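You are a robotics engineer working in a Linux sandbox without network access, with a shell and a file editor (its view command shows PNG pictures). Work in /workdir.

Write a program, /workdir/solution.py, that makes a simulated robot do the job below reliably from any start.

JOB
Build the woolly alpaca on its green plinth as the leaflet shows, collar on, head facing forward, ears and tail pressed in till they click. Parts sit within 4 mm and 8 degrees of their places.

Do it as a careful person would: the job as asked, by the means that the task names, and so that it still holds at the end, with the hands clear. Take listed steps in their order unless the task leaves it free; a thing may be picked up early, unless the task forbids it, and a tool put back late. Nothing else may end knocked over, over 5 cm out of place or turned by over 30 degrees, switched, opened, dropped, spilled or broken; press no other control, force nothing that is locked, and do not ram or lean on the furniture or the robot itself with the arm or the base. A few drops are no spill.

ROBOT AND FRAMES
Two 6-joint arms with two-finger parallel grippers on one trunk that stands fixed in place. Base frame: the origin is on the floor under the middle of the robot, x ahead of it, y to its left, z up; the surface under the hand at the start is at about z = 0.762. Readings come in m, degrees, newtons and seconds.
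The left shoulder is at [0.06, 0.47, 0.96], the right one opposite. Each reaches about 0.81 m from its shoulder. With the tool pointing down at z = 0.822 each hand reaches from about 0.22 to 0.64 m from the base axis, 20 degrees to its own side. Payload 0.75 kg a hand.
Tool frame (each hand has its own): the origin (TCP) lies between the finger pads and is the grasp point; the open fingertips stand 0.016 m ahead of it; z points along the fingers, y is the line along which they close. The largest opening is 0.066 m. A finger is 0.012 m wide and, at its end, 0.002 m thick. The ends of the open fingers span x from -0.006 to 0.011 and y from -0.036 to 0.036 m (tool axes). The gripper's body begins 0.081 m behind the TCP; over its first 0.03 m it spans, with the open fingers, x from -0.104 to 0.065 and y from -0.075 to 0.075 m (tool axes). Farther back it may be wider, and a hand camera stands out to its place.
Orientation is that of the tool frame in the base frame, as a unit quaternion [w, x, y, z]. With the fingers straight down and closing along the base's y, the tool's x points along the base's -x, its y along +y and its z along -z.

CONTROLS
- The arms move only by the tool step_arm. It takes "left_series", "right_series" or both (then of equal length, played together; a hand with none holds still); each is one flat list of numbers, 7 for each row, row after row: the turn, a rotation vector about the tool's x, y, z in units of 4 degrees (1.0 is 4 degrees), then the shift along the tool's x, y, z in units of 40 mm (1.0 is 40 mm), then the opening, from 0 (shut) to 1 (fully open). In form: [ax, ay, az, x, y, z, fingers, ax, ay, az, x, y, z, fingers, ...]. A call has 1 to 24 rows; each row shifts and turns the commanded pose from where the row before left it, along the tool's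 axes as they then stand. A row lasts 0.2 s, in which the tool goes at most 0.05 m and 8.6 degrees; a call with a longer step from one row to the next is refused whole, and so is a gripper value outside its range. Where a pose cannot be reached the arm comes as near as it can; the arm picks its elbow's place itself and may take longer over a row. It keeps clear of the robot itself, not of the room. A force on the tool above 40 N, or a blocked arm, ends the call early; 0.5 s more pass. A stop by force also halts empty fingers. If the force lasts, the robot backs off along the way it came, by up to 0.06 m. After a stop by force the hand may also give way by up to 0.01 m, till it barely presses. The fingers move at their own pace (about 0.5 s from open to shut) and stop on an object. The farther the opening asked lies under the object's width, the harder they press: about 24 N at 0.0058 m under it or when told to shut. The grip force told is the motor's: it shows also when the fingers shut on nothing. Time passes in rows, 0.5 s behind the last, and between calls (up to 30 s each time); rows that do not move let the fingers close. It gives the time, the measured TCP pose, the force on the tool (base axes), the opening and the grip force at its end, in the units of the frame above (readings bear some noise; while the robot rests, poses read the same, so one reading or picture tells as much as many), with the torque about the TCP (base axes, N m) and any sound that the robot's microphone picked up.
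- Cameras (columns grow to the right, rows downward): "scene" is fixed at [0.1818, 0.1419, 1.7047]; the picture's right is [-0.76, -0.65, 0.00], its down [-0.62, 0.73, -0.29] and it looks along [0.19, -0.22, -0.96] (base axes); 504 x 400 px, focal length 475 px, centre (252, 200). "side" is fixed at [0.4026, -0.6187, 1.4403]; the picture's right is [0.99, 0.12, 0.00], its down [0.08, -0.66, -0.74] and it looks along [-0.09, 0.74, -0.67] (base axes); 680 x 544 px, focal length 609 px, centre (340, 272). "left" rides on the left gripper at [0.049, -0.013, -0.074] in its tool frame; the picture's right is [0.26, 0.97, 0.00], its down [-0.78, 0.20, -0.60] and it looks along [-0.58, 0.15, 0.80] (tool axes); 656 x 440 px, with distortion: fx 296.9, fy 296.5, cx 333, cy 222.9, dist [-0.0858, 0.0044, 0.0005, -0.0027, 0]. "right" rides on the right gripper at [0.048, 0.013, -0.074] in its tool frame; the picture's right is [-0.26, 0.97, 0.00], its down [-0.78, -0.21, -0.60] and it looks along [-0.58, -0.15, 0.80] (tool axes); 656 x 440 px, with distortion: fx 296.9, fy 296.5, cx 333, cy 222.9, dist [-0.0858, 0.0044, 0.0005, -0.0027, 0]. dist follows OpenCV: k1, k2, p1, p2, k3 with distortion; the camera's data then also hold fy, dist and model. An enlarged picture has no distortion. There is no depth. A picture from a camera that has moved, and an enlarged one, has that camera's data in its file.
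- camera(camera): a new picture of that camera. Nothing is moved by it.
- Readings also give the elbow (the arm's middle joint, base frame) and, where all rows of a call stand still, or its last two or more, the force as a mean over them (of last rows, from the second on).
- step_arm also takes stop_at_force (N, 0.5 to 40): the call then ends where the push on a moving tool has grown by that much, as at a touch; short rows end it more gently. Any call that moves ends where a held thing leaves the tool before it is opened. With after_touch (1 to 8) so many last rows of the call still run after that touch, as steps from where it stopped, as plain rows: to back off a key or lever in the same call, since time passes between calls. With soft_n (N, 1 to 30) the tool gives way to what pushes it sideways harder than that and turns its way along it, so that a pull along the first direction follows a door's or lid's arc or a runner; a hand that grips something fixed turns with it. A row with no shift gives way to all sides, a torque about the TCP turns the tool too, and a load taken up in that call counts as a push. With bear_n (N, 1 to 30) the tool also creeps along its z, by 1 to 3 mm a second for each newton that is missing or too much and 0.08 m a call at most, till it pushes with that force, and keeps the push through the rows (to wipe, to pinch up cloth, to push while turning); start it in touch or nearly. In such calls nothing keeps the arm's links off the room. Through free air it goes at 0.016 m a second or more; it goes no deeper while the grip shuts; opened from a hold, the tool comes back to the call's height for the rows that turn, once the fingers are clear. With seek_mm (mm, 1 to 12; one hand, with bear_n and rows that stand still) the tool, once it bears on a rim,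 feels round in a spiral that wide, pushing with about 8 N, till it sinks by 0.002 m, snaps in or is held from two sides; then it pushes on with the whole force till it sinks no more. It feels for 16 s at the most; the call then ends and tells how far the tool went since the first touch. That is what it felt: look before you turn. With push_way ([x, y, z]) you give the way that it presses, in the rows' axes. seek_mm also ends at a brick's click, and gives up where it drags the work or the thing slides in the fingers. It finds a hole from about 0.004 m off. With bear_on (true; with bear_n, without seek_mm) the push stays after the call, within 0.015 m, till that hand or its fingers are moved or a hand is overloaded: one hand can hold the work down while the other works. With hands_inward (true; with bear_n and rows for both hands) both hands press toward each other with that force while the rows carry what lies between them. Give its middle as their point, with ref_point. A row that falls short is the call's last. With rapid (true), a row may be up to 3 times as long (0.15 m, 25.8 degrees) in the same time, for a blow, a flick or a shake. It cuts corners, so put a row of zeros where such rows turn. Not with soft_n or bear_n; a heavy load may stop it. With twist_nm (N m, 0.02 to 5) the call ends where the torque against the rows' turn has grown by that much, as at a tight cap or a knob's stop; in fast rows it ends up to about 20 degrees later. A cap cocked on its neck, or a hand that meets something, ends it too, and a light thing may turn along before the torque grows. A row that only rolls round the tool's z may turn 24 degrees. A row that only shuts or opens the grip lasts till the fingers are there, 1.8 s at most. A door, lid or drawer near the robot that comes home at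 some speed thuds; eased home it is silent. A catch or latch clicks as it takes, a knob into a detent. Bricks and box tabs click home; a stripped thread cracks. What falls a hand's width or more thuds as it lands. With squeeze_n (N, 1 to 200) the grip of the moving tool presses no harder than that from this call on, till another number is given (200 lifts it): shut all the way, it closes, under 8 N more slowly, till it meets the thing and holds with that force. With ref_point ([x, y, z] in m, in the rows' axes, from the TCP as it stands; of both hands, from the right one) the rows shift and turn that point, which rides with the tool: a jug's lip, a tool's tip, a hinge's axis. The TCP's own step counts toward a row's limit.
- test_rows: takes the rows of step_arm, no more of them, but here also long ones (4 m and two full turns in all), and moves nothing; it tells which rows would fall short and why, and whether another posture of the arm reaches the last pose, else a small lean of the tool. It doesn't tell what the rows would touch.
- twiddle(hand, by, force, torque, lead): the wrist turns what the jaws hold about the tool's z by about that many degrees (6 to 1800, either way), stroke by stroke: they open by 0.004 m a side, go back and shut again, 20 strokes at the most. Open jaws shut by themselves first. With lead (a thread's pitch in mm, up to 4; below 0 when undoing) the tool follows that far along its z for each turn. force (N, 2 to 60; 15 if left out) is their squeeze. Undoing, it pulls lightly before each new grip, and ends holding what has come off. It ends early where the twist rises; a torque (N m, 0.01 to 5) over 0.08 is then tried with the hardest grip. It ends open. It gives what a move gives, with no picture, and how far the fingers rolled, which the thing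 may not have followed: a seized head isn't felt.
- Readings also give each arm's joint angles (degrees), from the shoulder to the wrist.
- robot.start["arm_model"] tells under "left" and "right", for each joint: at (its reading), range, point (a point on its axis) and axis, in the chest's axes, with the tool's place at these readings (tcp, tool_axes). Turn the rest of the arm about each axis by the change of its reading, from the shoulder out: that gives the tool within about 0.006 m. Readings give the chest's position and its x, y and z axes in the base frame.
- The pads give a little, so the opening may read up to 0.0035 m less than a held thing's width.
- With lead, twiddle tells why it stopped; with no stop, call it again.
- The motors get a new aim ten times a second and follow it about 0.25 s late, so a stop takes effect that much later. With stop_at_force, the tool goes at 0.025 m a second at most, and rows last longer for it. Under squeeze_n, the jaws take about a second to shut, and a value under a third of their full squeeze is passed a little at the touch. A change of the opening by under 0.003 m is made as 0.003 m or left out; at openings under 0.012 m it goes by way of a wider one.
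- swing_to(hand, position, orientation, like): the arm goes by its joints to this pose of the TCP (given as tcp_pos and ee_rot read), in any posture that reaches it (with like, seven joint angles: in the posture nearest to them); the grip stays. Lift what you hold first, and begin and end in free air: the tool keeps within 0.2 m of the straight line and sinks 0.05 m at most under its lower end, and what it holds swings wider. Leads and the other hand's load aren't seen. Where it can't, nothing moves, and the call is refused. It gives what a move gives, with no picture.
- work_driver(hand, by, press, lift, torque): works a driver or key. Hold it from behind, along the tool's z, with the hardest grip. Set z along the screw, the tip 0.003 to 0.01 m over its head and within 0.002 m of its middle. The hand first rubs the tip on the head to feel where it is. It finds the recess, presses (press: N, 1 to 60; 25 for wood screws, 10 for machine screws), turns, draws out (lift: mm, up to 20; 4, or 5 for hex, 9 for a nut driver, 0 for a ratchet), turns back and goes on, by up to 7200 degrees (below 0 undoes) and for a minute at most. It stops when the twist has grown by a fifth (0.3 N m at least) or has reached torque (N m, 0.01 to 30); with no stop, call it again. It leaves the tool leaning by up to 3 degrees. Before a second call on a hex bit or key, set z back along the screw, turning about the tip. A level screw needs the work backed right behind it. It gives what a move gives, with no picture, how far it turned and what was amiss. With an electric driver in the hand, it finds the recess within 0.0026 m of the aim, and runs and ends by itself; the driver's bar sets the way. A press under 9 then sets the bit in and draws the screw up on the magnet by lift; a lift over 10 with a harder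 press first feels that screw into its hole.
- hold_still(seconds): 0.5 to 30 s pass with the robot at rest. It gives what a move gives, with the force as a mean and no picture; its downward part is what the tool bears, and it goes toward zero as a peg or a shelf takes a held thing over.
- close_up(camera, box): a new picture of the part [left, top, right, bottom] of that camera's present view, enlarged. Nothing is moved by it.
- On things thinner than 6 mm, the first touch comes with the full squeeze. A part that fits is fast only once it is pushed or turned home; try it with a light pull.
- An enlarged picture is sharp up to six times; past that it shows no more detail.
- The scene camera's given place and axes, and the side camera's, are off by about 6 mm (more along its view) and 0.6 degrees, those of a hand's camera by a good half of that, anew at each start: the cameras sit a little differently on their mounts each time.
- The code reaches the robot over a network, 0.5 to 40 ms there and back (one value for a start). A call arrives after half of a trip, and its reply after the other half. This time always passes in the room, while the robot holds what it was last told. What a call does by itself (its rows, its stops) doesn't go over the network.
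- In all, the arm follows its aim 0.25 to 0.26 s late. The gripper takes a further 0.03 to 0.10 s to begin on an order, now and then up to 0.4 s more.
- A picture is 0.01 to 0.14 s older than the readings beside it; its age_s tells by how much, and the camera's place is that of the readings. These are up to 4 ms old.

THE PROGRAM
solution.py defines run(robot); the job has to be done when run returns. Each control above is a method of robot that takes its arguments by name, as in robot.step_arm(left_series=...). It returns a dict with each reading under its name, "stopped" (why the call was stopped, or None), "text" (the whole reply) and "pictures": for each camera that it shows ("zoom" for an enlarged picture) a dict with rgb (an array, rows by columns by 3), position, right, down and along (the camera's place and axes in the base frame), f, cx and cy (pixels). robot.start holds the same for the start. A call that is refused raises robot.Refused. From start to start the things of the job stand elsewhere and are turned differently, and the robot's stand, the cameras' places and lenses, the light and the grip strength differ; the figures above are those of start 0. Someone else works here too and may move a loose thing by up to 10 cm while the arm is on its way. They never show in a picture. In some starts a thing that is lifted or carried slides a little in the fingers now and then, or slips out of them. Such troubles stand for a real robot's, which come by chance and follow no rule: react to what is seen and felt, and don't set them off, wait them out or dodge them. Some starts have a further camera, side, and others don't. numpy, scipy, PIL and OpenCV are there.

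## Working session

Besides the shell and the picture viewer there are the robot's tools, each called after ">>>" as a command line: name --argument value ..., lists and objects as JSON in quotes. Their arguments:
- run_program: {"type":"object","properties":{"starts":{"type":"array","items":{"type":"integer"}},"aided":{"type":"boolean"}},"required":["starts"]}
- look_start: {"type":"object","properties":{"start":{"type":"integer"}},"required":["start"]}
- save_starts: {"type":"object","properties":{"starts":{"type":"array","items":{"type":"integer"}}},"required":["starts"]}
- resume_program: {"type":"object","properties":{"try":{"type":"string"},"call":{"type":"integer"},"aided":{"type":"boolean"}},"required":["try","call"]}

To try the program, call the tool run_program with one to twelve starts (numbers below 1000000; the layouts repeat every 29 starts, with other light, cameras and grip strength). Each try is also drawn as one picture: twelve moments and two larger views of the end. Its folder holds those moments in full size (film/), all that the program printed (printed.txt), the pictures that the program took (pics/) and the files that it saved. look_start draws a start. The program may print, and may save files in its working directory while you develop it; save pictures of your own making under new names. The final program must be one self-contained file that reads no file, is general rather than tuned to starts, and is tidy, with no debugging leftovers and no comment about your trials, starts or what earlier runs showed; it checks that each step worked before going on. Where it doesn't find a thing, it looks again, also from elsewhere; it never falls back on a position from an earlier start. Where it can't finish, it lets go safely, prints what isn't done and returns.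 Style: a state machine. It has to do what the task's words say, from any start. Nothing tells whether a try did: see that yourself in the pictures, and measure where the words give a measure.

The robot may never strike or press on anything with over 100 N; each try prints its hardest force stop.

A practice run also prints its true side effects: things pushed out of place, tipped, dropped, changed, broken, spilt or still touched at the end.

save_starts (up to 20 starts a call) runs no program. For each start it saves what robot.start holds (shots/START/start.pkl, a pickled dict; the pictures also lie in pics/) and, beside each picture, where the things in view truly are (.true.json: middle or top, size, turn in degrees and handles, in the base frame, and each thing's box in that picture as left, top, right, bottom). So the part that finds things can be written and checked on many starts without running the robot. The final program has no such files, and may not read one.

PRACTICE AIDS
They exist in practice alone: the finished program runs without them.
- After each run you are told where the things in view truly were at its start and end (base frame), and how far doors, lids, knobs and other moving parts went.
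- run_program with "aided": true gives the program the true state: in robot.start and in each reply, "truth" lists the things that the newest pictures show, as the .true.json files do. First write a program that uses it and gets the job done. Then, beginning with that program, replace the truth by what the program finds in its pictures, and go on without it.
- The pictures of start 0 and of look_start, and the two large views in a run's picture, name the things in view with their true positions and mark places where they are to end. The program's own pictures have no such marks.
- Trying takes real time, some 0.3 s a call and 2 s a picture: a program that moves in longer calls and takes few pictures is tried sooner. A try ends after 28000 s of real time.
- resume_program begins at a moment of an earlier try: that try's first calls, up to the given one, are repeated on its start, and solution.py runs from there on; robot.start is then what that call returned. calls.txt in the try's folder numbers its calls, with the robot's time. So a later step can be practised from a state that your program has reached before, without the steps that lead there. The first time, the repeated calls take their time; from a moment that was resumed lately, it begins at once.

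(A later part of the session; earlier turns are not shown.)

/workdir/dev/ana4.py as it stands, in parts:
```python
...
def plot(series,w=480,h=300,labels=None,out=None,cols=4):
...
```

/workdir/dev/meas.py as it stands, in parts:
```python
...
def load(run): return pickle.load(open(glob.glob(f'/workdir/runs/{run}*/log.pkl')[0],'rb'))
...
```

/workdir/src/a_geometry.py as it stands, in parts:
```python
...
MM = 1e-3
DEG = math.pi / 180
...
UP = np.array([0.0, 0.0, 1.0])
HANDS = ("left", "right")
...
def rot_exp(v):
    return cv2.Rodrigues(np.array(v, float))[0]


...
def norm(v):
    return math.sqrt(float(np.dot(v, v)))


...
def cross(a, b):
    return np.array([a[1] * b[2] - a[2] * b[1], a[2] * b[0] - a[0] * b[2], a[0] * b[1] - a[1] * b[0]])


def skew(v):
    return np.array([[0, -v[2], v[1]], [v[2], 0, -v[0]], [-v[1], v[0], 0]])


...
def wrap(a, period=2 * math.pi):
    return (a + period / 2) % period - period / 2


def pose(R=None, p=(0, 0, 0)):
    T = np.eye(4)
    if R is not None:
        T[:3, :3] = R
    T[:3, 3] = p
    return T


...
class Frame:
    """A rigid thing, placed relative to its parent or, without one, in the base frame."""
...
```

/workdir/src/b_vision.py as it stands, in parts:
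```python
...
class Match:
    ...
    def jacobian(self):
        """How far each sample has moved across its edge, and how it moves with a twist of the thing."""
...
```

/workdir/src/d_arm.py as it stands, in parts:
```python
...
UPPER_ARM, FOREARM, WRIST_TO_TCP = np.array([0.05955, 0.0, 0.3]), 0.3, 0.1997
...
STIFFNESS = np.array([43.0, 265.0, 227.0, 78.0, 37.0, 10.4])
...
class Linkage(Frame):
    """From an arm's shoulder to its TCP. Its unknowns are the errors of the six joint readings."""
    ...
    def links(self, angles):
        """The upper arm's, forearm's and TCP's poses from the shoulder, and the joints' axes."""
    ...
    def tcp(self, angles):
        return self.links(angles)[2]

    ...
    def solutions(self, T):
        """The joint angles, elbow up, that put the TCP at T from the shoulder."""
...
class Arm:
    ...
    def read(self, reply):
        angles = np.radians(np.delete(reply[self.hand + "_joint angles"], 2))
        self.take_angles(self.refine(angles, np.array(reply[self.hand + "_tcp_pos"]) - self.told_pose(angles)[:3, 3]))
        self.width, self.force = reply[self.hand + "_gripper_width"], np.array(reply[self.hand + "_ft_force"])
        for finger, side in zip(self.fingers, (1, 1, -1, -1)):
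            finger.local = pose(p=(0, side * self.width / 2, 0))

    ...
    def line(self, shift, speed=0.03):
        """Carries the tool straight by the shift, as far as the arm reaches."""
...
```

```bash
cd /workdir && cat dev/meas.py dev/ana4.py dev/fake.py; python3 - <<'E'
import pickle
L=pickle.load(open('/workdir/runs/012_start4/log.pkl','rb'))
print(L[70]);print(L[356])
E
head -5 runs/012_start4/calls.txt | cut -c1-300; ls runs/012_start4 | head -20
```

```text
import sys,pickle,glob;sys.path+=["/workdir","/workdir/dev"]
exec(compile(''.join(open(f).read() for f in sorted(glob.glob('/workdir/src/*.py'))),'/workdir/dev/lib.py','exec'))
np.set_printoptions(precision=2,suppress=True,linewidth=200)
def camT(p):
    R=np.array([p['right'],p['down'],p['along']]).T;U,_,V=np.linalg.svd(R);return pose(U@V,p['position'])
def load(run): return pickle.load(open(glob.glob(f'/workdir/runs/{run}*/log.pkl')[0],'rb'))
def overlay(shot,things,blockers,sc=2,crop=True,matches=None):
    im=cv2.resize(shot.rgb[:,:,::-1],None,fx=sc,fy=sc,interpolation=cv2.INTER_CUBIC).copy();U=[]
    for t in things:
        s=edge_samples(shot,t,Solids(blockers),3,600)
        if not len(s.points): continue
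        u,_,n=shot.normals(apply(t.world,s.points),s.tangents@t.world[:3,:3].T);u=(u+.5)*sc-.5;U.append(u)
        for a,b,c in zip(u,n,s.cues):
            cv2.circle(im,tuple(int(x*16) for x in a),10,[(255,255,0),(255,0,255),(0,255,255)][c],-1,cv2.LINE_AA,4)
    if crop and U:
        U=np.vstack(U);lo=np.maximum(U.min(0)-25,0).astype(int);hi=(U.max(0)+25).astype(int);im=im[lo[1]:hi[1],lo[0]:hi[0]]
    return im
def sheet(ims,cols,w=500,h=400,out='/workdir/m.png',labels=None):
    T=[]
    for k,i in enumerate(ims):
        s=min(w/i.shape[1],h/i.shape[0]);i=cv2.resize(i,None,fx=s,fy=s,interpolation=cv2.INTER_AREA if s<1 else cv2.INTER_CUBIC)[:h,:w]
        t=np.zeros((h,w,3),np.uint8);t[:i.shape[0],:i.shape[1]]=i
        if labels: cv2.putText(t,str(labels[k]),(3,13),0,0.45,(0,255,255),1,cv2.LINE_AA)
        T.append(t)
    while len(T)%cols:T.append(T[0]*0)
    cv2.imwrite(out,np.vstack([np.hstack(T[r:r+cols]) for r in range(0,len(T),cols)]))
import os,json
if os.path.exists('/workdir/m.png'): os.remove('/workdir/m.png')
def loadpic(run,k):
    f=glob.glob(f'/workdir/runs/{run}*/pics/{k:03d}_*.png')[0];p={a:np.array(b) if isinstance(b,list) else b for a,b in json.load(open(f[:-3]+'json')).items()};p['rgb']=cv2.imread(f)[:,:,::-1];return p
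import sys,pickle;sys.path.insert(0,'/workdir/dev')
import base as B,numpy as np,cv2
def plot(series,w=480,h=300,labels=None,out=None,cols=4):
    ims=[]
    for k,S in enumerate(series):
        im=np.full((h,w,3),255,np.uint8);A=np.concatenate(S);lo,hi=A.min(),A.max()+1e-9
        for s,c in zip(S,[(0,0,0),(0,0,255),(255,0,0),(0,150,0),(200,0,200)]):
            P=np.c_[np.arange(len(s))*(w-20)/len(s)+10,h-10-(np.array(s)-lo)/(hi-lo)*(h-30)]
            cv2.polylines(im,[(P*16).astype(np.int32)],False,c,1,cv2.LINE_AA,4)
        cv2.putText(im,'%s %.2f..%.2f'%(labels[k] if labels else k,lo,hi),(5,14),0,.45,(0,0,0),1,cv2.LINE_AA);cv2.rectangle(im,(0,0),(w-1,h-1),(200,200,200));ims.append(im)
    while len(ims)%cols: ims.append(ims[0]*0)
    cv2.imwrite(out or '/workdir/m.png',np.vstack([np.hstack(ims[r:r+cols]) for r in range(0,len(ims),cols)]))
if __name__=='__main__':
  S=[];N=[]
  for run in ('011_start0',):
    L=pickle.load(open(f'/workdir/runs/{run}/log.pkl','rb'))
    for h in ('right','left'):
        E=[l for l in L if 'qq' in l[1]];qc=np.degrees([l[1]['qq'][h] for l in E]);q=np.degrees([B.joints(l[2],h) for l in E]);print(qc[0])
        for j in range(6): S.append([qc[:,j]-qc[0,j],q[:,j]-qc[0,j]]);N.append(h+str(j))
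  plot(S,600,280,N,cols=3)
# offline stand-in for the robot: ideal arms, blank pictures; only catches coding errors
import sys,pickle,os,numpy as np;sys.path+=['/workdir','/workdir/dev'];import base as B,tab
class Fake:
    class Refused(Exception): pass
    def __init__(s,n):
        os.chdir('/workdir');s.start=pickle.load(open(f'shots/{n}/start.pkl','rb'));s.truth=tab.things(n)[0];s.q={h:B.joints(s.start,h) for h in B.SG};s.w={h:.066 for h in B.SG};s.M={h:B.mount(s.start,h) for h in B.SG};s.t=0
        os.makedirs('/tmp/fake',exist_ok=True);os.chdir('/tmp/fake')
    def step_arm(s,**k):
        for h in B.SG:
            T=B.fk(h,s.q[h])
            for r in np.reshape(k.get(h+'_series',[]),(-1,7)):
                assert np.linalg.norm(r[:3])*4<8.6 and np.linalg.norm(r[3:6])*.04<.05,r
                T=T@B.T_(B.ex(np.radians(r[:3]*4)),r[3:6]*.04);s.q[h]=min(B.ik(h,T) or [s.q[h]],key=lambda q:np.abs(q-s.q[h]).sum());s.w[h]=max(r[6]*.066,.012);s.t+=.2
        s.t+=.5;r={'stopped':None,'text':'','clock':s.t}
        for h in B.SG: r.update({h+'_joint angles':B.q7(s.q[h]),h+'_tcp_pos':B.fk(h,s.q[h])[:3,3],h+'_gripper_width':s.w[h],h+'_ft_force':[0,0,0]})
        return r
    def camera(s,camera):
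        p=dict(s.start['pictures'][camera]);p['rgb']=p['rgb']*0+100
        if camera in B.SG: C=B.fk(camera,s.q[camera])@s.M[camera];p.update(position=C[:3,3],right=C[:3,0],down=C[:3,1],along=C[:3,2])
        return {'pictures':{camera:p},'truth':s.truth}
    def close_up(s,camera,box):
        p=s.camera(camera)['pictures'][camera];H,W=p['rgb'].shape[:2];assert box[0]>=0 and box[1]>=0 and box[2]<=W and box[3]<=H
        z=W/(box[2]-box[0]);p.pop('dist',0);p.pop('fy',0);p.update(f=p['f']*z,cx=(p['cx']-box[0])*z,cy=(p['cy']-box[1])*z);return {'pictures':{'zoom':p},'truth':s.truth}
if __name__=='__main__':
    import runpy;runpy.run_path('/workdir/solution.py')['run'](Fake(int(sys.argv[1])))
('step_arm', {'left_series': [-0.004330849631118297, -0.16103488933044602, 0.0556833910957692, -0.1602122078571997, -0.01474862637678344, -0.3080133489047365, 0.0]}, {'stopped': None, 'clock': 81.9, 'left_tcp_pos': [0.4209, -0.0281, 0.8456], 'left_ee_rot': [0.227, 0.488, 0.832, -0.134], 'left_ft_force': [3.8, -5.0, -2.1], 'left_moment': [0.03, -0.04, 0.0], 'left_gripper_width': 0.012, 'left_grip_force': 33.1, 'left_joint angles': [52.7, 41.4, 0.0, 73.9, 7.4, 34.7, -13.1], 'left_elbow': [0.2069, 0.277, 1.1459], 'right_tcp_pos': [0.349, -0.1369, 0.9504], 'right_ee_rot': [0.235, -0.423, 0.861, 0.157], 'right_ft_force': [-0.1, -0.4, 1.4], 'right_moment': [-0.04, 0.01, 0.0], 'right_gripper_width': 0.066, 'right_grip_force': 0.0, 'right_joint angles': [45.6, 1.9, 0.0, 115.8, 15.1, 31.2, -17.6], 'right_elbow': [0.1091, -0.42, 1.2578], "left joints allow a turn about the tool's z of": [160.0, -190.0], 'chest position': [-0.0001, 0.0001, 0.9599], 'chest axes': [[1.0, 0.0, 0.0], [0.0, 1.0, 0.0], [0.0, 0.0, 1.0]], 'truth': [{'name': 'alpaca plinth', 'centre': [0.422, 0.017, 0.773], 'size': [0.15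, 0.084, 0.022], 'yaw': 76.0, 'tilt': 0, 'foot_top_z': [0.762, 0.784]}, {'name': 'alpaca leg', 'centre': [0.424, -0.026, 0.825], 'size': [0.015, 0.015, 0.08], 'yaw': 15.0, 'tilt': 0, 'foot_top_z': [0.785, 0.865]}, {'name': 'alpaca leg', 'centre': [0.419, 0.184, 0.811], 'size': [0.015, 0.015, 0.08], 'yaw': -88.0, 'tilt': 0, 'foot_top_z': [0.771, 0.851]}, {'name': 'alpaca leg', 'centre': [0.366, 0.135, 0.811], 'size': [0.015, 0.015, 0.08], 'yaw': -89.0, 'tilt': 0, 'foot_top_z': [0.771, 0.851]}, {'name': 'alpaca leg', 'centre': [0.42, 0.137, 0.811], 'size': [0.015, 0.015, 0.08], 'yaw': -88.0, 'tilt': 0, 'foot_top_z': [0.771, 0.851]}, {'name': 'alpaca body', 'centre': [0.275, 0.139, 0.786], 'size': [0.125, 0.052, 0.049], 'yaw': 105.0, 'tilt': 0, 'foot_top_z': [0.762, 0.811]}, {'name': 'alpaca neck', 'centre': [0.381, -0.103, 0.803], 'size': [0.023, 0.023, 0.082], 'yaw': -170.0, 'tilt': 0, 'foot_top_z': [0.762, 0.844]}, {'name': 'beaded collar', 'centre': [0.532, -0.059, 0.767], 'size': [0.037, 0.037, 0.011], 'yaw': -83.0, 'tilt': 0, 'foot_top_z': [0.762, 0.773]}, {'name': 'alpaca head', 'centre': [0.299, 0.005, 0.778], 'size': [0.056, 0.034, 0.032], 'yaw': -88.0, 'tilt': 0, 'foot_top_z': [0.762, 0.794]}, {'name': 'alpaca ear', 'centre': [0.496, 0.14, 0.768], 'size': [0.012, 0.012, 0.04], 'yaw': -161.0, 'tilt': 90, 'foot_top_z': [0.762, 0.774]}, {'name': 'alpaca ear', 'centre': [0.27, -0.214, 0.768], 'size': [0.012, 0.012, 0.04], 'yaw': 90.0, 'tilt': 90, 'foot_top_z': [0.762, 0.774]}, {'name': 'pompom tail', 'centre': [0.291, -0.101, 0.771], 'size': [0.024, 0.024, 0.039], 'yaw': -149.0, 'tilt': 69, 'foot_top_z': [0.753, 0.789]}, {'name': 'parts rack', 'centre': [0.415, -0.2, 0.774], 'size': [0.09, 0.1, 0.024], 'yaw': -90.0, 'tilt': 0, 'foot_top_z': [0.762, 0.786]}, {'name': 'leg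 rack', 'centre': [0.393, 0.16, 0.774], 'size': [0.09, 0.1, 0.024], 'yaw': -88.0, 'tilt': 0, 'foot_top_z': [0.762, 0.786]}, {'name': 'woolly alpaca leaflet', 'centre': [0.686, -0.013, 0.895], 'size': [0.42, 0.193, 0.265], 'yaw': -92.0, 'tilt': 0, 'foot_top_z': [0.762, 1.027]}]})
('step_arm', {'right_series': [0.0, 0.0, 0.0, 0.0, 0.0, 0.0, 0.5242424242424242]}, {'stopped': None, 'clock': 300.9, 'left_tcp_pos': [0.3657, 0.0466, 1.013], 'left_ee_rot': [0.239, 0.456, 0.843, -0.159], 'left_ft_force': [1.2, -1.1, -0.7], 'left_mean force': [0.88, -1.02, -0.16], 'left_moment': [0.03, -0.01, -0.02], 'left_gripper_width': 0.0604, 'left_grip_force': 0.1, 'left_joint angles': [52.1, 11.9, 0.0, 90.0, 7.6, 45.4, -8.5], 'left_elbow': [0.134, 0.3748, 1.2411], 'right_tcp_pos': [0.4203, -0.0397, 0.9336], 'right_ee_rot': [0.563, -0.352, 0.69, 0.287], 'right_ft_force': [0.6, 1.0, -2.4], 'right_mean force': [0.28, -0.15, -2.32], 'right_moment': [-0.11, 0.06, -0.04], 'right_gripper_width': 0.034, 'right_grip_force': 0.0, 'right_joint angles': [48.0, 24.6, 0.0, 116.7, -9.3, -40.0, 5.9], 'right_elbow': [0.1798, -0.3371, 1.2078], "right joints allow a turn about the tool's z of": [170.0, -180.0], 'chest position': [-0.0001, 0.0001, 0.9599], 'chest axes': [[1.0, 0.0, 0.0], [0.0, 1.0, 0.0], [0.0, 0.0, 1.0]], 'heard': 'thud', 'truth': [{'name': 'alpaca plinth', 'centre': [0.422, 0.017, 0.773], 'size': [0.15, 0.084, 0.022], 'yaw': 76.0, 'tilt': 0, 'foot_top_z': [0.762, 0.784]}, {'name': 'alpaca leg', 'centre': [0.425, -0.025, 0.809], 'size': [0.015, 0.015, 0.08], 'yaw': 15.0, 'tilt': 0, 'foot_top_z': [0.769, 0.849]}, {'name': 'alpaca leg', 'centre': [0.445, 0.053, 0.809], 'size': [0.015, 0.015, 0.08], 'yaw': 20.0, 'tilt': 0, 'foot_top_z': [0.769, 0.849]}, {'name': 'alpaca leg', 'centre': [0.4, -0.019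, 0.809], 'size': [0.015, 0.015, 0.08], 'yaw': -176.0, 'tilt': 0, 'foot_top_z': [0.769, 0.849]}, {'name': 'alpaca leg', 'centre': [0.419, 0.059, 0.809], 'size': [0.015, 0.015, 0.08], 'yaw': -94.0, 'tilt': 0, 'foot_top_z': [0.769, 0.849]}, {'name': 'alpaca body', 'centre': [0.422, 0.017, 0.86], 'size': [0.125, 0.052, 0.049], 'yaw': 76.0, 'tilt': 0, 'foot_top_z': [0.835, 0.885]}, {'name': 'alpaca neck', 'centre': [0.381, -0.103, 0.803], 'size': [0.023, 0.023, 0.082], 'yaw': -170.0, 'tilt': 0, 'foot_top_z': [0.762, 0.844]}, {'name': 'beaded collar', 'centre': [0.532, -0.059, 0.767], 'size': [0.037, 0.037, 0.011], 'yaw': -83.0, 'tilt': 0, 'foot_top_z': [0.762, 0.773]}, {'name': 'alpaca head', 'centre': [0.299, 0.005, 0.778], 'size': [0.056, 0.034, 0.032], 'yaw': -88.0, 'tilt': 0, 'foot_top_z': [0.762, 0.794]}, {'name': 'alpaca ear', 'centre': [0.496, 0.14, 0.768], 'size': [0.012, 0.012, 0.04], 'yaw': -161.0, 'tilt': 90, 'foot_top_z': [0.762, 0.774]}, {'name': 'alpaca ear', 'centre': [0.27, -0.214, 0.768], 'size': [0.012, 0.012, 0.04], 'yaw': 90.0, 'tilt': 90, 'foot_top_z': [0.762, 0.774]}, {'name': 'pompom tail', 'centre': [0.489, -0.05, 0.771], 'size': [0.024, 0.024, 0.039], 'yaw': -111.0, 'tilt': 69, 'foot_top_z': [0.751, 0.792]}, {'name': 'parts rack', 'centre': [0.415, -0.2, 0.774], 'size': [0.09, 0.1, 0.024], 'yaw': -90.0, 'tilt': 0, 'foot_top_z': [0.762, 0.786]}, {'name': 'leg rack', 'centre': [0.396, 0.162, 0.774], 'size': [0.09, 0.1, 0.024], 'yaw': -91.0, 'tilt': 0, 'foot_top_z': [0.762, 0.786]}, {'name': 'woolly alpaca leaflet', 'centre': [0.686, -0.013, 0.895], 'size': [0.42, 0.193, 0.265], 'yaw': -92.0, 'tilt': 0, 'foot_top_z': [0.762, 1.027]}]})
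1 3.0 s step_arm
2 6.4 s step_arm
3 6.4 s close_up
4 6.5 s close_up
5 6.5 s close_up
calls.txt
film
film.png
log.pkl
ov
pics
printed.txt
solution.py
trace.txt
```

```bash
cd /workdir && cat > dev/dyn.py <<'E'
exec(open('/workdir/dev/meas.py').read())
from ana4 import plot
def series(run,hand):
    L=load(run);s=int(run.split('start')[1])%29 if 'start' in run else 0
    side=1 if hand=='right' else -1;K=Linkage(side,Frame('s'));org=np.array([.06,-.47*side,.96])
    def ang(r):
        q=np.radians(np.delete(r[hand+'_joint angles'],2));d=np.array(r[hand+'_tcp_pos'])-K.tcp(q)[:3,3]-org
        J=K.jacobian(q)[:3];return q+J.T@np.linalg.solve(J@J.T+np.eye(3)*(0.05*MM/(0.05*DEG))**2,d)
    st=pickle.load(open(f'/workdir/shots/{s}/start.pkl','rb'));c=ang(st);T=K.tcp(c);out=[]
    for n,(name,k,r) in enumerate(L):
        if name!='step_arm': continue
        rows=np.reshape(k.get(hand+'_series',[]),(-1,7));cs=[c]
        for row in rows:
            T=T@pose(rot_exp(row[:3]*4*DEG),row[3:6]*.04);c=min(K.solutions(T) or [c],key=lambda q:norm(wrap(q-c)));cs.append(c)
        q=ang(r);W=np.r_[r[hand+'_ft_force'],r[hand+'_moment']]
        out.append(dict(n=n+1,q=q,c=c,cs=np.array(cs),tau=K.jacobian(q).T@W,W=W,rows=rows,k=k,r=r,J=K.jacobian(q),T=T,Tq=K.tcp(q)))
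    return out
if __name__=='__main__':
    S=[];N=[]
    for run,hand in (('012_start4','left'),('012_start4','right')):
        D=[d for d in series(run,hand) if len(d['rows'])]
        lag=np.degrees([d['q']-d['c'] for d in D]);tau=np.array([d['tau'] for d in D])
        for j in range(6): S.append([np.clip(lag[:,j],-3,3),np.clip(np.degrees(tau[:,j]/STIFFNESS[j]),-3,3)]);N.append(hand+str(j))
    plot(S,800,260,N,cols=2)
E
python3 dev/dyn.py
```

```text
(no output)
```

View /workdir/m.png

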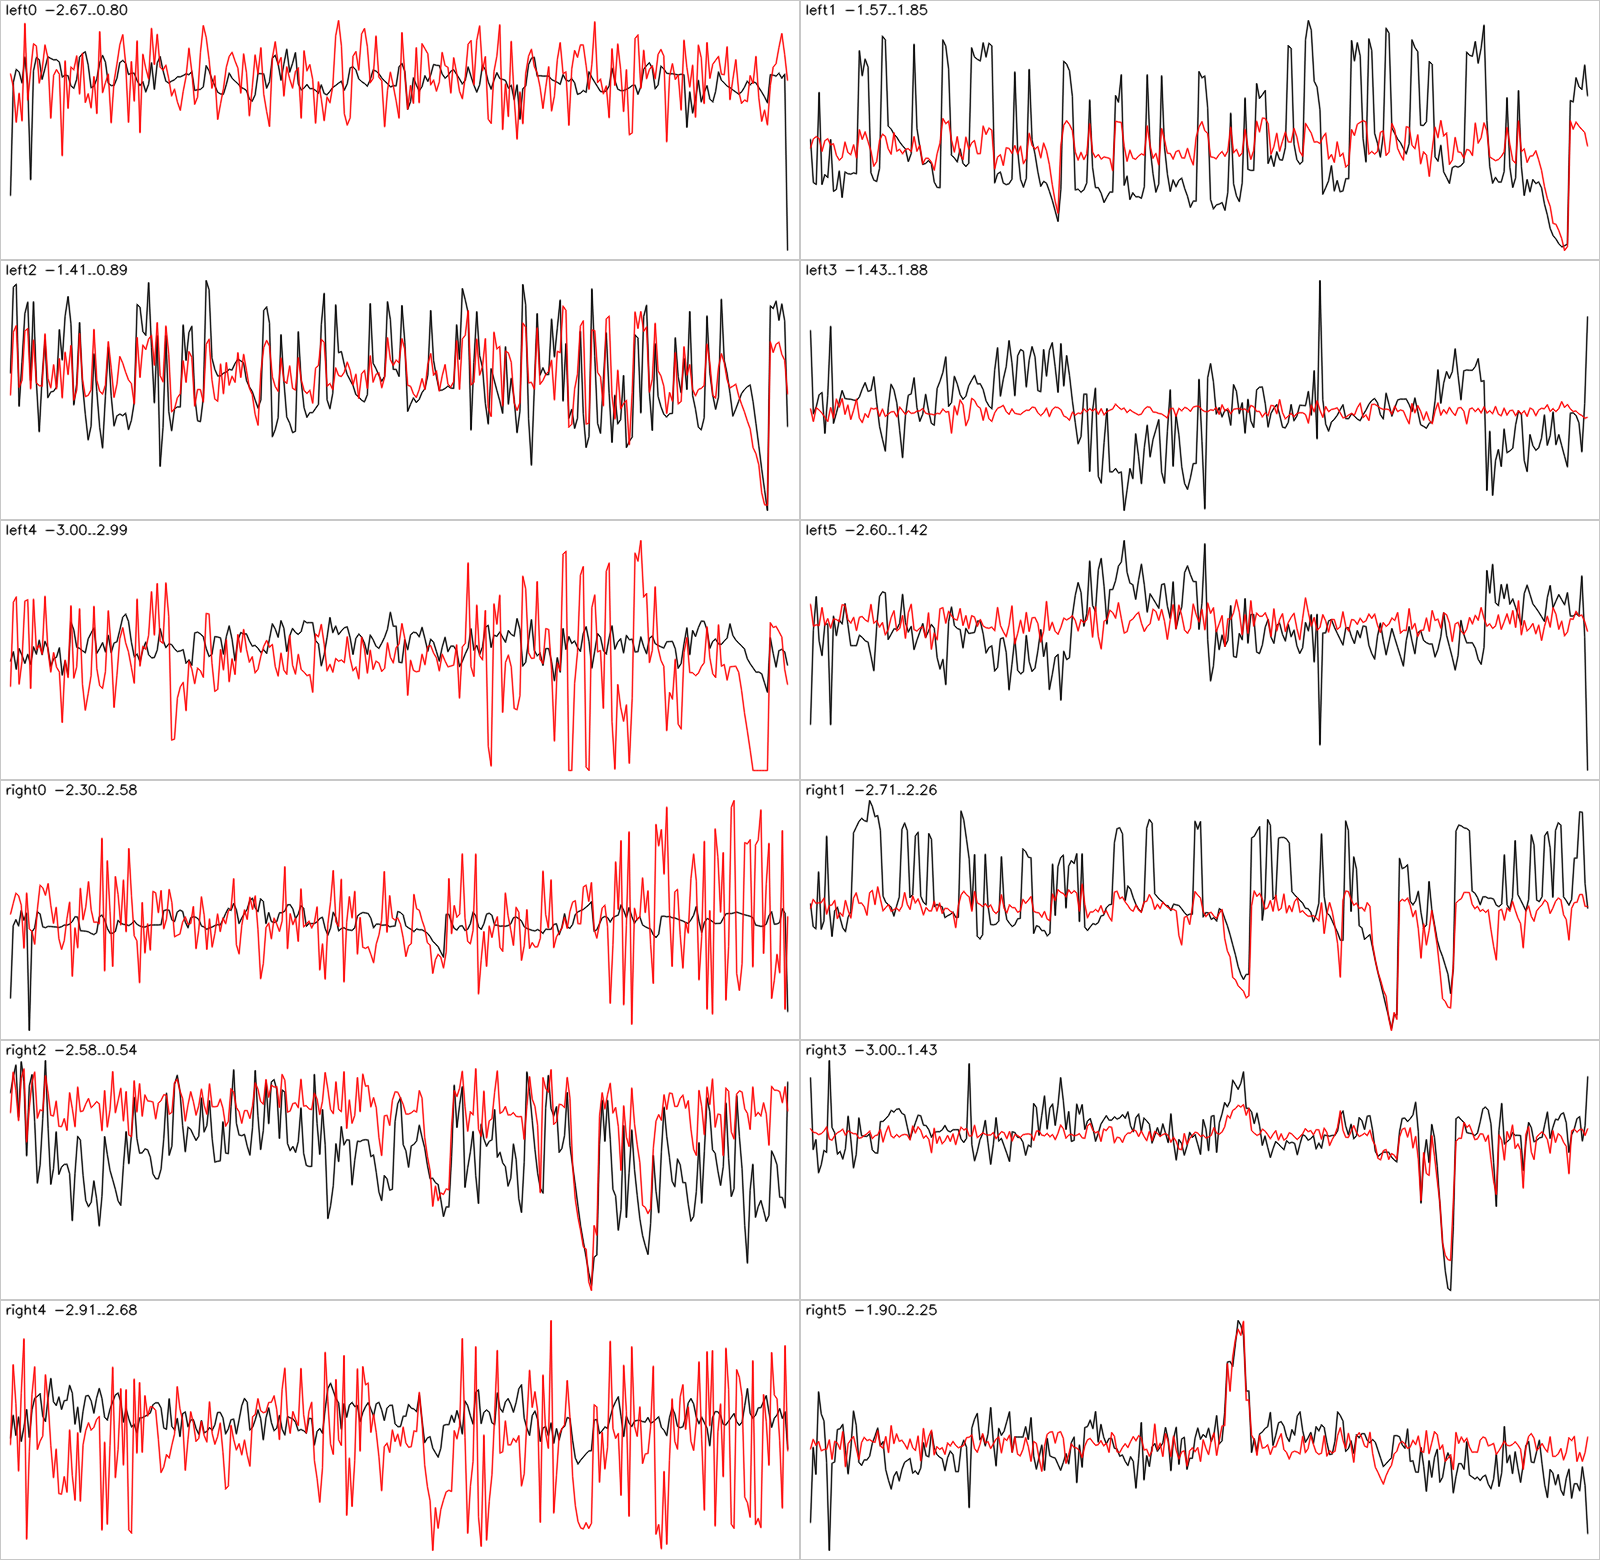

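```bash
cd /workdir && cat > dev/dyn2.py <<'E'
exec(open('/workdir/dev/dyn.py').read().split("if __name__")[0])
def grav(K,q):
    # gravity torque regressors: weight at the elbow, at the wrist, at the tcp-ish
    up,fo,tool,ax=K.links(q);el=fo[:3,3];wr=tool[:3,3]-WRIST_TO_TCP*tool[:3,2];piv=[0*el,0*el,el,wr,wr,wr];G=[]
    for p,last in ((el,1),(wr,3),(wr+.1*tool[:3,2],5)):
        G.append([np.cross(p-piv[j],-UP)@ax[j] if j<=last else 0 for j in range(6)])
    return np.array(G).T
def table(run,hand):
    D=series(run,hand);side=1 if hand=='right' else -1;K=Linkage(side,Frame('s'));R=[]
    for a,d in zip(D,D[1:]):
        if not len(d['rows']): continue
        dq=d['q']-a['q'];dc=d['cs'][-1]-d['cs'][-2]
        sg=np.where((np.abs(dq)>.25*DEG)&(np.sign(dq)==np.sign(dc)),np.sign(dq),0)
        p=d['T'][:3,3];A=np.eye(6);A[:3,3:]=-skew(p);B=np.linalg.solve(d['J'],A)
        R.append(dict(d,sg=sg,B=B,G=grav(K,d['q']),dq=dq,dc=dc))
    return R
if __name__=='__main__':
  S=[];N=[]
  for run in ('012_start4','012_start19'):
    for hand in HANDS:
        R=[r for r in table(run,hand) if abs(r['W'][2])<4.2 and abs(r['q'][4])>12*DEG and r['q'][1]>-30*DEG];X=[];Y=[];JJ=[]
        for r in R:
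            for j in range(6):
                if r['sg'][j]:
                    x=np.zeros(6+6+4);x[:6]=r['B'][j];x[6+j]=-r['sg'][j]
                    if j==1: x[12]=r['G'][1]@(1,1,1)
                    if j==2: x[13]=r['G'][2]@(0,1,1)
                    if j==4: x[14]=r['G'][4,2]
                    if j==3: x[15]=r['G'][3,2]
                    X.append(x);Y.append(r['q'][j]-r['c'][j]);JJ.append(j)
        X=np.array(X);Y=np.array(Y);JJ=np.array(JJ);w=np.ones(len(Y))
        for it in range(10):
            b=np.linalg.lstsq(X*w[:,None],Y*w,rcond=None)[0];e=Y-X@b;w=1/np.sqrt(1+(e/(.2*DEG))**2)
        print(run,hand,'delta',b[:3]/MM,b[3:6]/DEG,'fric',b[6:12]/DEG,'grav',b[12:]/DEG,'rms',np.array([1.48*np.median(np.abs(e[JJ==j]))/DEG for j in range(6)]))
        for j in (0,1,2,4):
            S.append([np.clip(e[JJ==j]/DEG,-1,1),X[JJ==j,6+j]*.1]);N.append(hand+str(j))
  plot(S,400,260,N,cols=4)
E
python3 dev/dyn2.py
```

```text
012_start4 left delta [ 1.4687  0.362  -0.0886] [-0.6557 -0.3772 -0.1025] fric [0.1341 0.8244 0.4393 0.1276 0.1891 0.1029] grav [0.8106 0.535  3.7551 3.7443] rms [0.144  0.1654 0.1638 0.2813 0.2366 0.2926]
012_start4 right delta [ 0.7882  2.8589 -1.7322] [ 0.8759 -0.6075 -0.0703] fric [0.1245 0.8729 0.279  0.0848 0.1236 0.0872] grav [0.7144 0.9002 3.0621 3.2174] rms [0.1011 0.1691 0.2778 0.2094 0.2323 0.2435]
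012_start19 left delta [ 1.0503 -0.706   0.0755] [-0.135  -0.1589 -0.0071] fric [0.1181 0.82   0.3796 0.1136 0.192  0.1144] grav [0.5218 0.2519 2.5548 8.2601] rms [0.1111 0.1999 0.3488 0.2675 0.3282 0.2879]
012_start19 right delta [ 1.4838  1.6579 -2.0407] [ 0.6217 -0.5675 -0.0313] fric [0.0799 0.8356 0.3329 0.0849 0.1172 0.1183] grav [0.6496 0.8815 2.4235 8.3686] rms [0.1141 0.2031 0.4043 0.2475 0.3661 0.2951]
```

View /workdir/m.png

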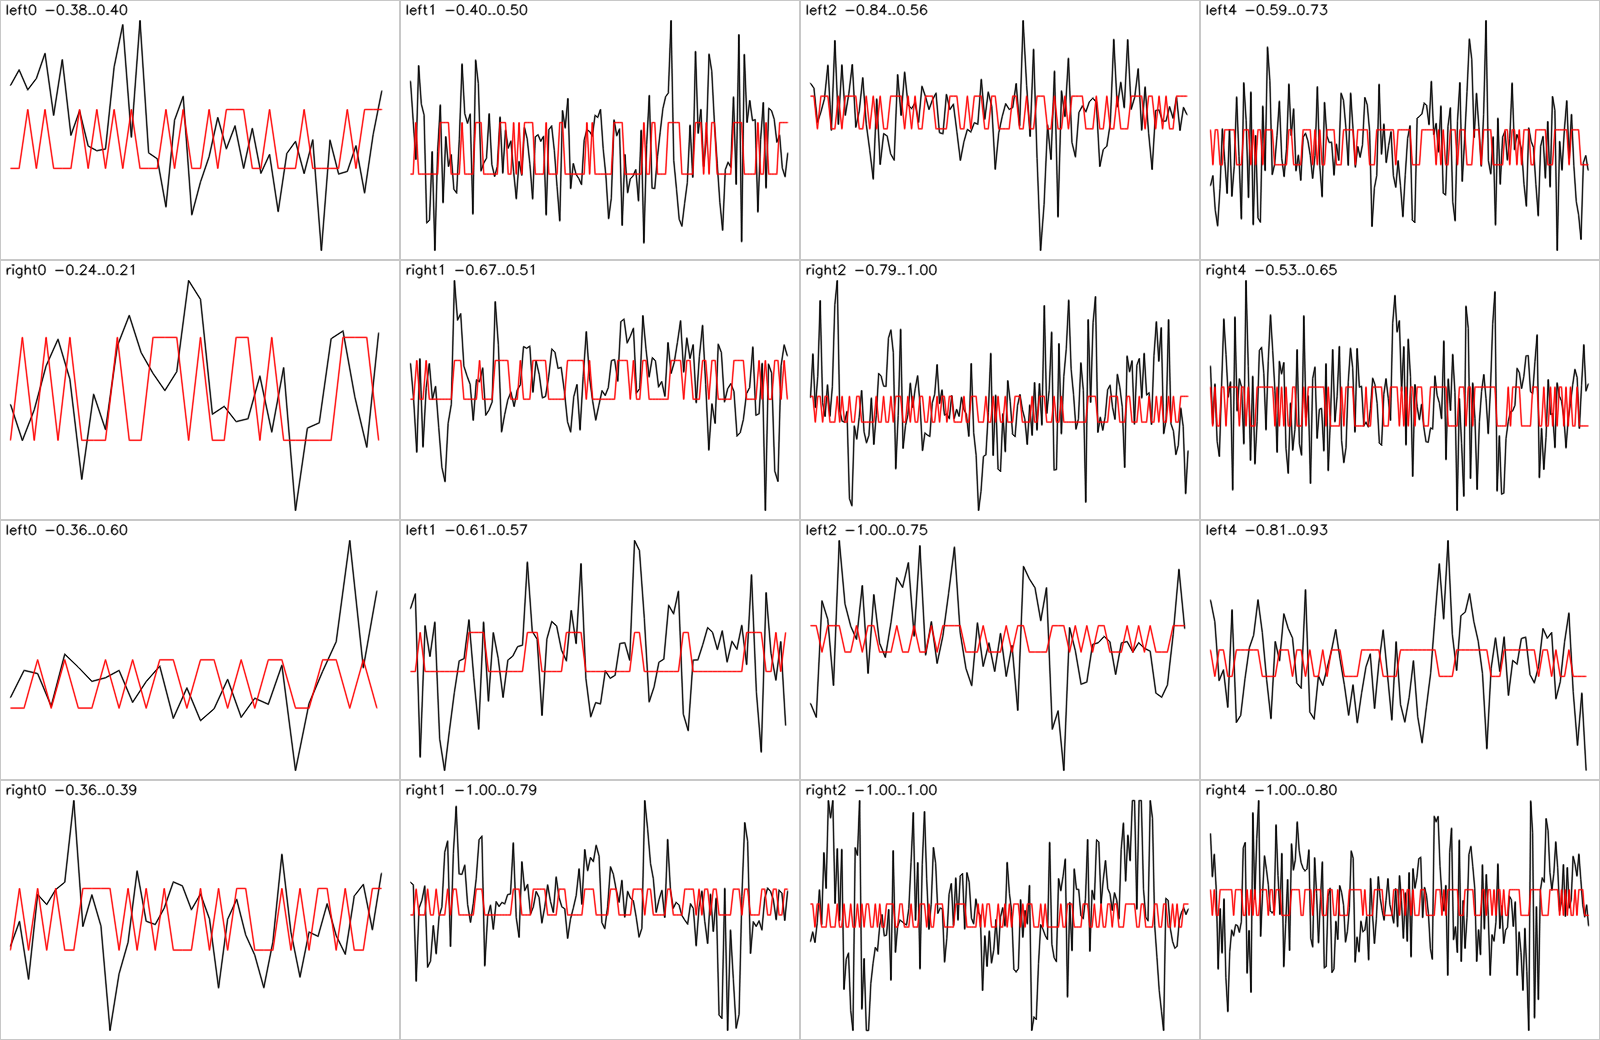

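```bash
cd /workdir && cat > dev/dyn3.py <<'E'
exec(open('/workdir/dev/dyn2.py').read().split("if __name__")[0])
for run in ('012_start4','012_start19'):
  for hand in HANDS:
    R=table(run,hand)
    # differences between consecutive small moves
    P=[(a,b) for a,b in zip(R,R[1:]) if np.abs(b['dq']).max()<2*DEG and abs(a['W'][2])<4.2 and abs(b['W'][2])<4.2]
    def models(J):
        yield 'pinv v',np.linalg.pinv(J[:3].T)
        yield 'first3',np.c_[np.linalg.inv(J[:3,:3].T),np.zeros((3,3))]
        for lam in (0,.02,.05,.1,.2):
            yield 'damp%g'%lam,np.linalg.solve(J@J.T+lam**2*np.eye(6),J)[:3]
        for w in (.05,.1,.2):
            S=np.diag([1,1,1,w,w,w]);A=S@J
            for lam in (.05,.1): yield 'w%g l%g'%(w,lam),np.linalg.solve(A@A.T+lam**2*np.eye(6),A)[:3]
    M=[dict(models(b['J'])) for a,b in P];Y=np.concatenate([b['W'][:3]-a['W'][:3] for a,b in P])
    print(run,hand,len(P),Y.std())
    for name in M[0]:
        X=np.vstack([m[name]*((b['q']-b['c'])-(a['q']-a['c'])) for m,(a,b) in zip(M,P)]);k=np.linalg.lstsq(X,Y,rcond=None)[0]
        print('  ',name,k,'%.2f'%(Y-X@k).std())
E
python3 dev/dyn3.py 2>&1 | head -30
python3 - <<'E'
exec(open('/workdir/dev/dyn2.py').read().split("if __name__")[0])
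R=table('012_start4','left')
for r in R:
    if 56<r['n']<80: print(r['n'],'dq',r['dq']/DEG,'dc',(r['cs'][-1]-r['cs'][0])/DEG,'lag',(r['q']-r['c'])/DEG,'W',r['W'])
E
```

```text
Traceback (most recent call last):
  File "/workdir/dev/dyn3.py", line 1, in <module>
    exec(open('/workdir/dev/dyn2.py').read().split("if __name__")[0])
    ~~~~^^^^^^^^^^^^^^^^^^^^^^^^^^^^^^^^^^^^^^^^^^^^^^^^^^^^^^^^^^^^^
  File "<string>", line 1
    exec(open('/workdir/dev/dyn.py').read().split("
                                                  ^
SyntaxError: unterminated string literal (detected at line 1)Traceback (most recent call last):
  File "<stdin>", line 1, in <module>
  File "<string>", line 1
    exec(open('/workdir/dev/dyn.py').read().split("
                                                  ^
SyntaxError: unterminated string literal (detected at line 1)
```

```bash
cd /workdir && sed -i '1s/.*/from dyn import */' dev/dyn2.py && sed -i '1s/.*/from dyn2 import */' dev/dyn3.py && python3 dev/dyn3.py 2>&1 | head -30
cd dev; python3 - <<'E'
from dyn2 import *
R=table('012_start4','left')
for r in R:
    if 56<r['n']<80: print(r['n'],'dq',r['dq']/DEG,'dc',(r['cs'][-1]-r['cs'][0])/DEG,'lag',(r['q']-r['c'])/DEG,'W',r['W'])
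E
```

```text
012_start4 left 184 2.865789213161396
   pinv v [ 39.6794  74.8611 119.8098  54.5541  91.2746   0.    ] 2.10
   first3 [21.5906 63.1405 65.0805  0.      0.      0.    ] 2.10
   damp0 [ 21.5813  58.0173  47.5239  -0.5061 -62.6553  -4.0705] 1.86
   damp0.02 [ 22.0089  59.8691  49.8164  -0.6394 -61.3491  -4.0831] 1.86
   damp0.05 [ 23.9906  67.2511  60.6714  -1.2643 -54.4446  -4.17  ] 1.88
   damp0.1 [ 29.0387  81.565   91.129   -2.9961 -35.2454  -4.5394] 1.96
   damp0.2 [ 41.2405 112.2357 181.4992  -8.5324   3.7445  -6.1421] 2.10
   w0.05 l0.05 [ 29.3444  80.669  112.7883 -37.6657 132.7625 -48.134 ] 1.99
   w0.05 l0.1 [ 37.2039  87.3561 141.3     52.4235 124.1887   2.5812] 2.06
   w0.1 l0.05 [ 35.7925  75.964   82.5184 -16.1136  39.8429 -22.9116] 1.99
   w0.1 l0.1 [ 30.8989  89.2411 130.2151 -39.3919 143.9851 -46.6811] 2.02
   w0.2 l0.05 [ 28.9571  70.792   67.3775  -4.0102 -41.2574  -9.2102] 1.93
   w0.2 l0.1 [ 37.4264  85.2581 104.7538 -17.3002  42.1613 -20.5029] 2.02
012_start4 right 181 2.9982923689861765
   pinv v [ 30.1314  83.7438 126.6681 173.3528 124.9127  -0.    ] 2.30
   first3 [ 7.2936 69.1043 31.1508  0.      0.      0.    ] 2.35
   damp0 [  2.5369  58.3951  34.3089  16.1859 -69.6595 -54.183 ] 2.03
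   damp0.02 [  1.5946  61.0855  35.8717  17.5383 -70.1329 -55.3571] 2.04
   damp0.05 [ -1.2336  72.9621  43.4537  22.3402 -70.8359 -59.3031] 2.09
   damp0.1 [ -0.1953  96.5349  66.5703  26.068  -62.421  -60.6728] 2.24
   damp0.2 [ 14.4872 123.5312 145.1303  17.0446 -25.5919 -51.0549] 2.48
   w0.05 l0.05 [  11.2571   91.334   108.376    55.6053  160.1535 -126.4701] 2.22
   w0.05 l0.1 [  15.3367   96.5258  148.6403   98.4548  165.9729 -226.6118] 2.29
   w0.1 l0.05 [  10.9628   90.1564   58.5146   24.805    74.113  -105.2678] 2.25
   w0.1 l0.1 [  12.6874   99.9906  126.9009   49.1882  180.8959 -126.1632] 2.27
   w0.2 l0.05 [ -0.2894  80.6586  44.7018  27.0913 -54.2037 -79.1669] 2.18
   w0.2 l0.1 [ 13.2721 101.4601  77.0871  18.2978  68.2143 -98.3196] 2.33
012_start19 left 85 2.5023825939840525
   pinv v [ 50.9925  63.9641  99.1065  -2.6435 100.3727   0.    ] 1.61
59 dq [-0.0236  0.6737 -0.42    0.8963 -0.0076 -1.7   ] dc [-0.3566  0.4774 -1.0375  1.2404  0.0233 -2.2264] lag [ 0.2454 -0.346   0.4695 -0.2179  0.1802  0.4413] W [-3.    4.8   0.3  -0.11 -0.1   0.  ]
60 dq [-0.1394 -0.0167 -0.1097 -0.0069 -0.0037 -0.3   ] dc [-0.1919 -1.979   0.5014  0.1764  0.0571 -0.3813] lag [ 0.2979  1.6164 -0.1416 -0.4012  0.1195  0.5226] W [ 1.7  -3.   -2.   -0.08 -0.07  0.01]
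61 dq [-0.024  -0.2668  0.0864  0.0145  0.0095 -0.1   ] dc [-0.0529 -0.2109  0.3914  0.1847  0.0606 -0.083 ] lag [ 0.3269  1.5604 -0.4467 -0.5714  0.0684  0.5056] W [ 4.   -4.6  -2.2  -0.03 -0.11  0.  ]
62 dq [-0.2292 -0.0148  0.0487  0.793   0.4109 -0.8   ] dc [-0.0293  1.2668  0.3049  0.1713  0.051   0.0157] lag [ 0.1269  0.2788 -0.7029  0.0504  0.4283 -0.3101] W [ 2.5  -2.8  -0.3   0.01 -0.05  0.  ]
63 dq [ 0.014   0.0327  0.3913 -0.2973 -0.2131  0.9   ] dc [ 0.3555  0.0728  0.2556 -0.6367 -0.3604  0.8101] lag [-0.2145  0.2387 -0.5672  0.3897  0.5756 -0.2202] W [ 1.7  -1.2   0.8   0.04  0.09 -0.02]
64 dq [ 0.2051 -0.0361 -0.733  -0.3981 -0.0132  0.    ] dc [ 0.1833  0.0416 -1.4559 -0.3158 -0.1477 -0.0945] lag [-0.1927  0.161   0.1557  0.3075  0.71   -0.1257] W [-2.8   3.9  -0.6  -0.07  0.    0.02]
65 dq [ 0.0895  0.0314  0.2204 -0.1027 -0.7939 -0.1   ] dc [-0.0227  0.0787  0.5964  0.0854 -0.1348 -0.0983] lag [-0.0805  0.1137 -0.2202  0.1194  0.051  -0.1274] W [ 1.   -0.1   0.5  -0.01 -0.05 -0.01]
66 dq [-0.0097 -0.0214  0.0178 -0.2016  0.8404  0.1   ] dc [-0.2496  0.0484  0.3756  0.1911  0.7097 -0.0019] lag [ 0.1594  0.0439 -0.578  -0.2734  0.1817 -0.0255] W [ 1.1  -2.8  -0.1  -0.02 -0.04 -0.01]
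67 dq [ 0.0094  0.0155  0.152   0.0029 -0.0354  0.4   ] dc [-0.1043  0.0709  0.3574  0.3958 -0.182  -0.1055] lag [ 0.2731 -0.0115 -0.7834 -0.6663  0.3283  0.48  ] W [ 1.7  -1.8   0.4  -0.08 -0.04  0.02]
68 dq [-0.2177  0.0082  0.7246  0.9962 -0.3861 -1.    ] dc [-0.1142  0.0559  0.2052  0.3944 -0.1468 -0.5073] lag [ 0.1696 -0.0593 -0.264  -0.0646  0.0891 -0.0126] W [ 1.4  -1.5   0.3   0.11  0.04 -0.05]
69 dq [-0.013   0.2988 -0.8646 -0.3034  0.0233  0.2   ] dc [ 0.304   0.4851 -1.3506 -0.5998 -0.4073  0.3663] lag [-0.1474 -0.2456  0.2221  0.2318  0.5197 -0.179 ] W [-3.3   4.5   1.3  -0.08 -0.02  0.02]
70 dq [ 0.0808  0.0929 -0.044  -0.2026 -0.5518  0.3   ] dc [ 0.1152 -0.0242  0.4421 -0.2223 -0.1034  0.2014] lag [-0.1818 -0.1285 -0.264   0.2515  0.0713 -0.0804] W [-0.2   1.7   1.   -0.03  0.03  0.04]
71 dq [ 0.0351 -0.0467  0.1777  0.2072  0.7972 -0.5   ] dc [ 0.0336 -1.6701  0.4771 -0.0235  0.5481 -0.094 ] lag [-0.1803  1.4949 -0.5634  0.4822  0.3204 -0.4864] W [ 3.8  -5.   -2.1   0.03 -0.04  0.  ]
72 dq [ 0.1065 -0.0069  0.4771 -0.6009 -0.547   0.5   ] dc [-0.0014  1.2404  0.3762 -0.172  -0.5794  0.3358] lag [-0.0724  0.2476 -0.4625  0.0533  0.3529 -0.3222] W [ 0.6  -1.1   0.3  -0.06 -0.08 -0.01]
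73 dq [ 0.0007  0.0303 -0.004   0.4001 -0.0098 -0.1   ] dc [-0.2361  0.3084 -0.0198  0.5975 -0.3162 -0.2422] lag [ 0.1644 -0.0304 -0.4467 -0.1441  0.6593 -0.18  ] W [-1.9   1.7   0.3  -0.08 -0.11  0.01]
74 dq [-0.0782  0.0375 -0.0232  0.2048  0.0003  0.    ] dc [-0.1087  0.2955 -0.0094  0.1006 -0.3299 -0.1499] lag [ 0.1948 -0.2884 -0.4605 -0.0399  0.9895 -0.0301] W [-3.2   3.2   2.9  -0.01 -0.04  0.  ]
75 dq [-0.07    0.2918  0.0444  0.1862 -0.2714 -0.4   ] dc [-0.0305  0.2764  0.0207 -0.098  -0.3551 -0.1573] lag [ 0.1554 -0.2731 -0.4368  0.2443  1.0732 -0.2728] W [-1.1   1.3   2.    0.12  0.03 -0.04]
76 dq [ 0.0559  0.4371 -0.0373 -0.3892 -0.8313  0.2   ] dc [ 0.2266  0.3971  0.1263 -0.1571 -0.64    0.0917] lag [-0.0154 -0.2332 -0.6005  0.0122  0.882  -0.1645] W [0.6  0.7  1.9  0.17 0.16 0.  ]
77 dq [ 0.0051  0.2085  0.3534  0.202  -0.7319 -0.1   ] dc [-0.0139  0.2554  0.2608  0.3875 -0.1965 -0.2185] lag [ 0.0037 -0.2801 -0.5079 -0.1733  0.3466 -0.046 ] W [-0.7   0.7   1.8  -0.11 -0.18 -0.04]
78 dq [-0.019   0.0855  0.1801  0.1946 -0.2456 -0.3   ] dc [-0.0181  0.3545  0.0005  0.2203  0.1395 -0.2326] lag [ 0.0028 -0.5491 -0.3282 -0.199  -0.0386 -0.1134] W [ 1.3  -0.9   2.6   0.09 -0.01 -0.01]
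79 dq [-0.1107  0.3363 -0.2403  0.5991  0.2654 -0.5   ] dc [ 0.0012  0.4172 -1.2185  0.0728  0.1974  0.0121] lag [-0.1091 -0.63    0.65    0.3274  0.0294 -0.6255] W [-4.6   5.4   2.4   0.   -0.07 -0.03]
```

```bash
cd /workdir/dev && cat > dyn4.py <<'E'
from dyn2 import *
def scatter(sets,labels,w=400,h=330,cols=4):
    ims=[]
    for (x,y,c),l in zip(sets,labels):
        im=np.full((h,w,3),255,np.uint8);x=np.array(x);y=np.array(y);x0,x1=np.percentile(x,[1,99]);y0,y1=np.percentile(y,[1,99])
        f=lambda a,b:(int(10+(a-x0)/(x1-x0)*(w-20)),int(h-10-(b-y0)/(y1-y0)*(h-35)))
        cv2.line(im,f(x0,0),f(x1,0),(200,200,200));cv2.line(im,f(0,y0),f(0,y1),(200,200,200))
        for a,b,k in zip(x,y,c): cv2.circle(im,f(a,b),2,[(0,0,0),(0,0,255),(255,0,0)][int(k)],-1)
        cv2.putText(im,'%s x %.2f..%.2f y %.2f..%.2f'%(l,x0,x1,y0,y1),(5,14),0,.42,(0,0,0),1,cv2.LINE_AA);cv2.rectangle(im,(0,0),(w-1,h-1),(150,150,150));ims.append(im)
    while len(ims)%cols: ims.append(ims[0]*0)
    cv2.imwrite('/workdir/m.png',np.vstack([np.hstack(ims[r:r+cols]) for r in range(0,len(ims),cols)]))
if __name__=='__main__':
  S=[];N=[]
  for run,hand in (('012_start4','left'),('012_start4','right')):
    R=[r for r in table(run,hand) if abs(r['W'][2])<4.2 and r['q'][1]>-30*DEG]
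    for r in R:
        d=r['Tq'][:3,2]*WRIST_TO_TCP;r['t2']=r['J'].T@np.r_[r['W'][:3],r['W'][3:]+np.cross(-d,r['W'][:3])]
    for j in range(6): S.append(([(r['q']-r['c'])[j]/DEG for r in R],[r['t2'][j] for r in R],[r['sg'][j] for r in R]));N.append(hand+str(j))
    for j in (1,2): S.append(([(r['q']-r['c'])[j]/DEG for r in R],[r['tau'][j] for r in R],[r['sg'][j] for r in R]));N.append('tcp '+hand+str(j))
  scatter(S,N)
E
python3 dyn4.py
```

```text
(no output)
```

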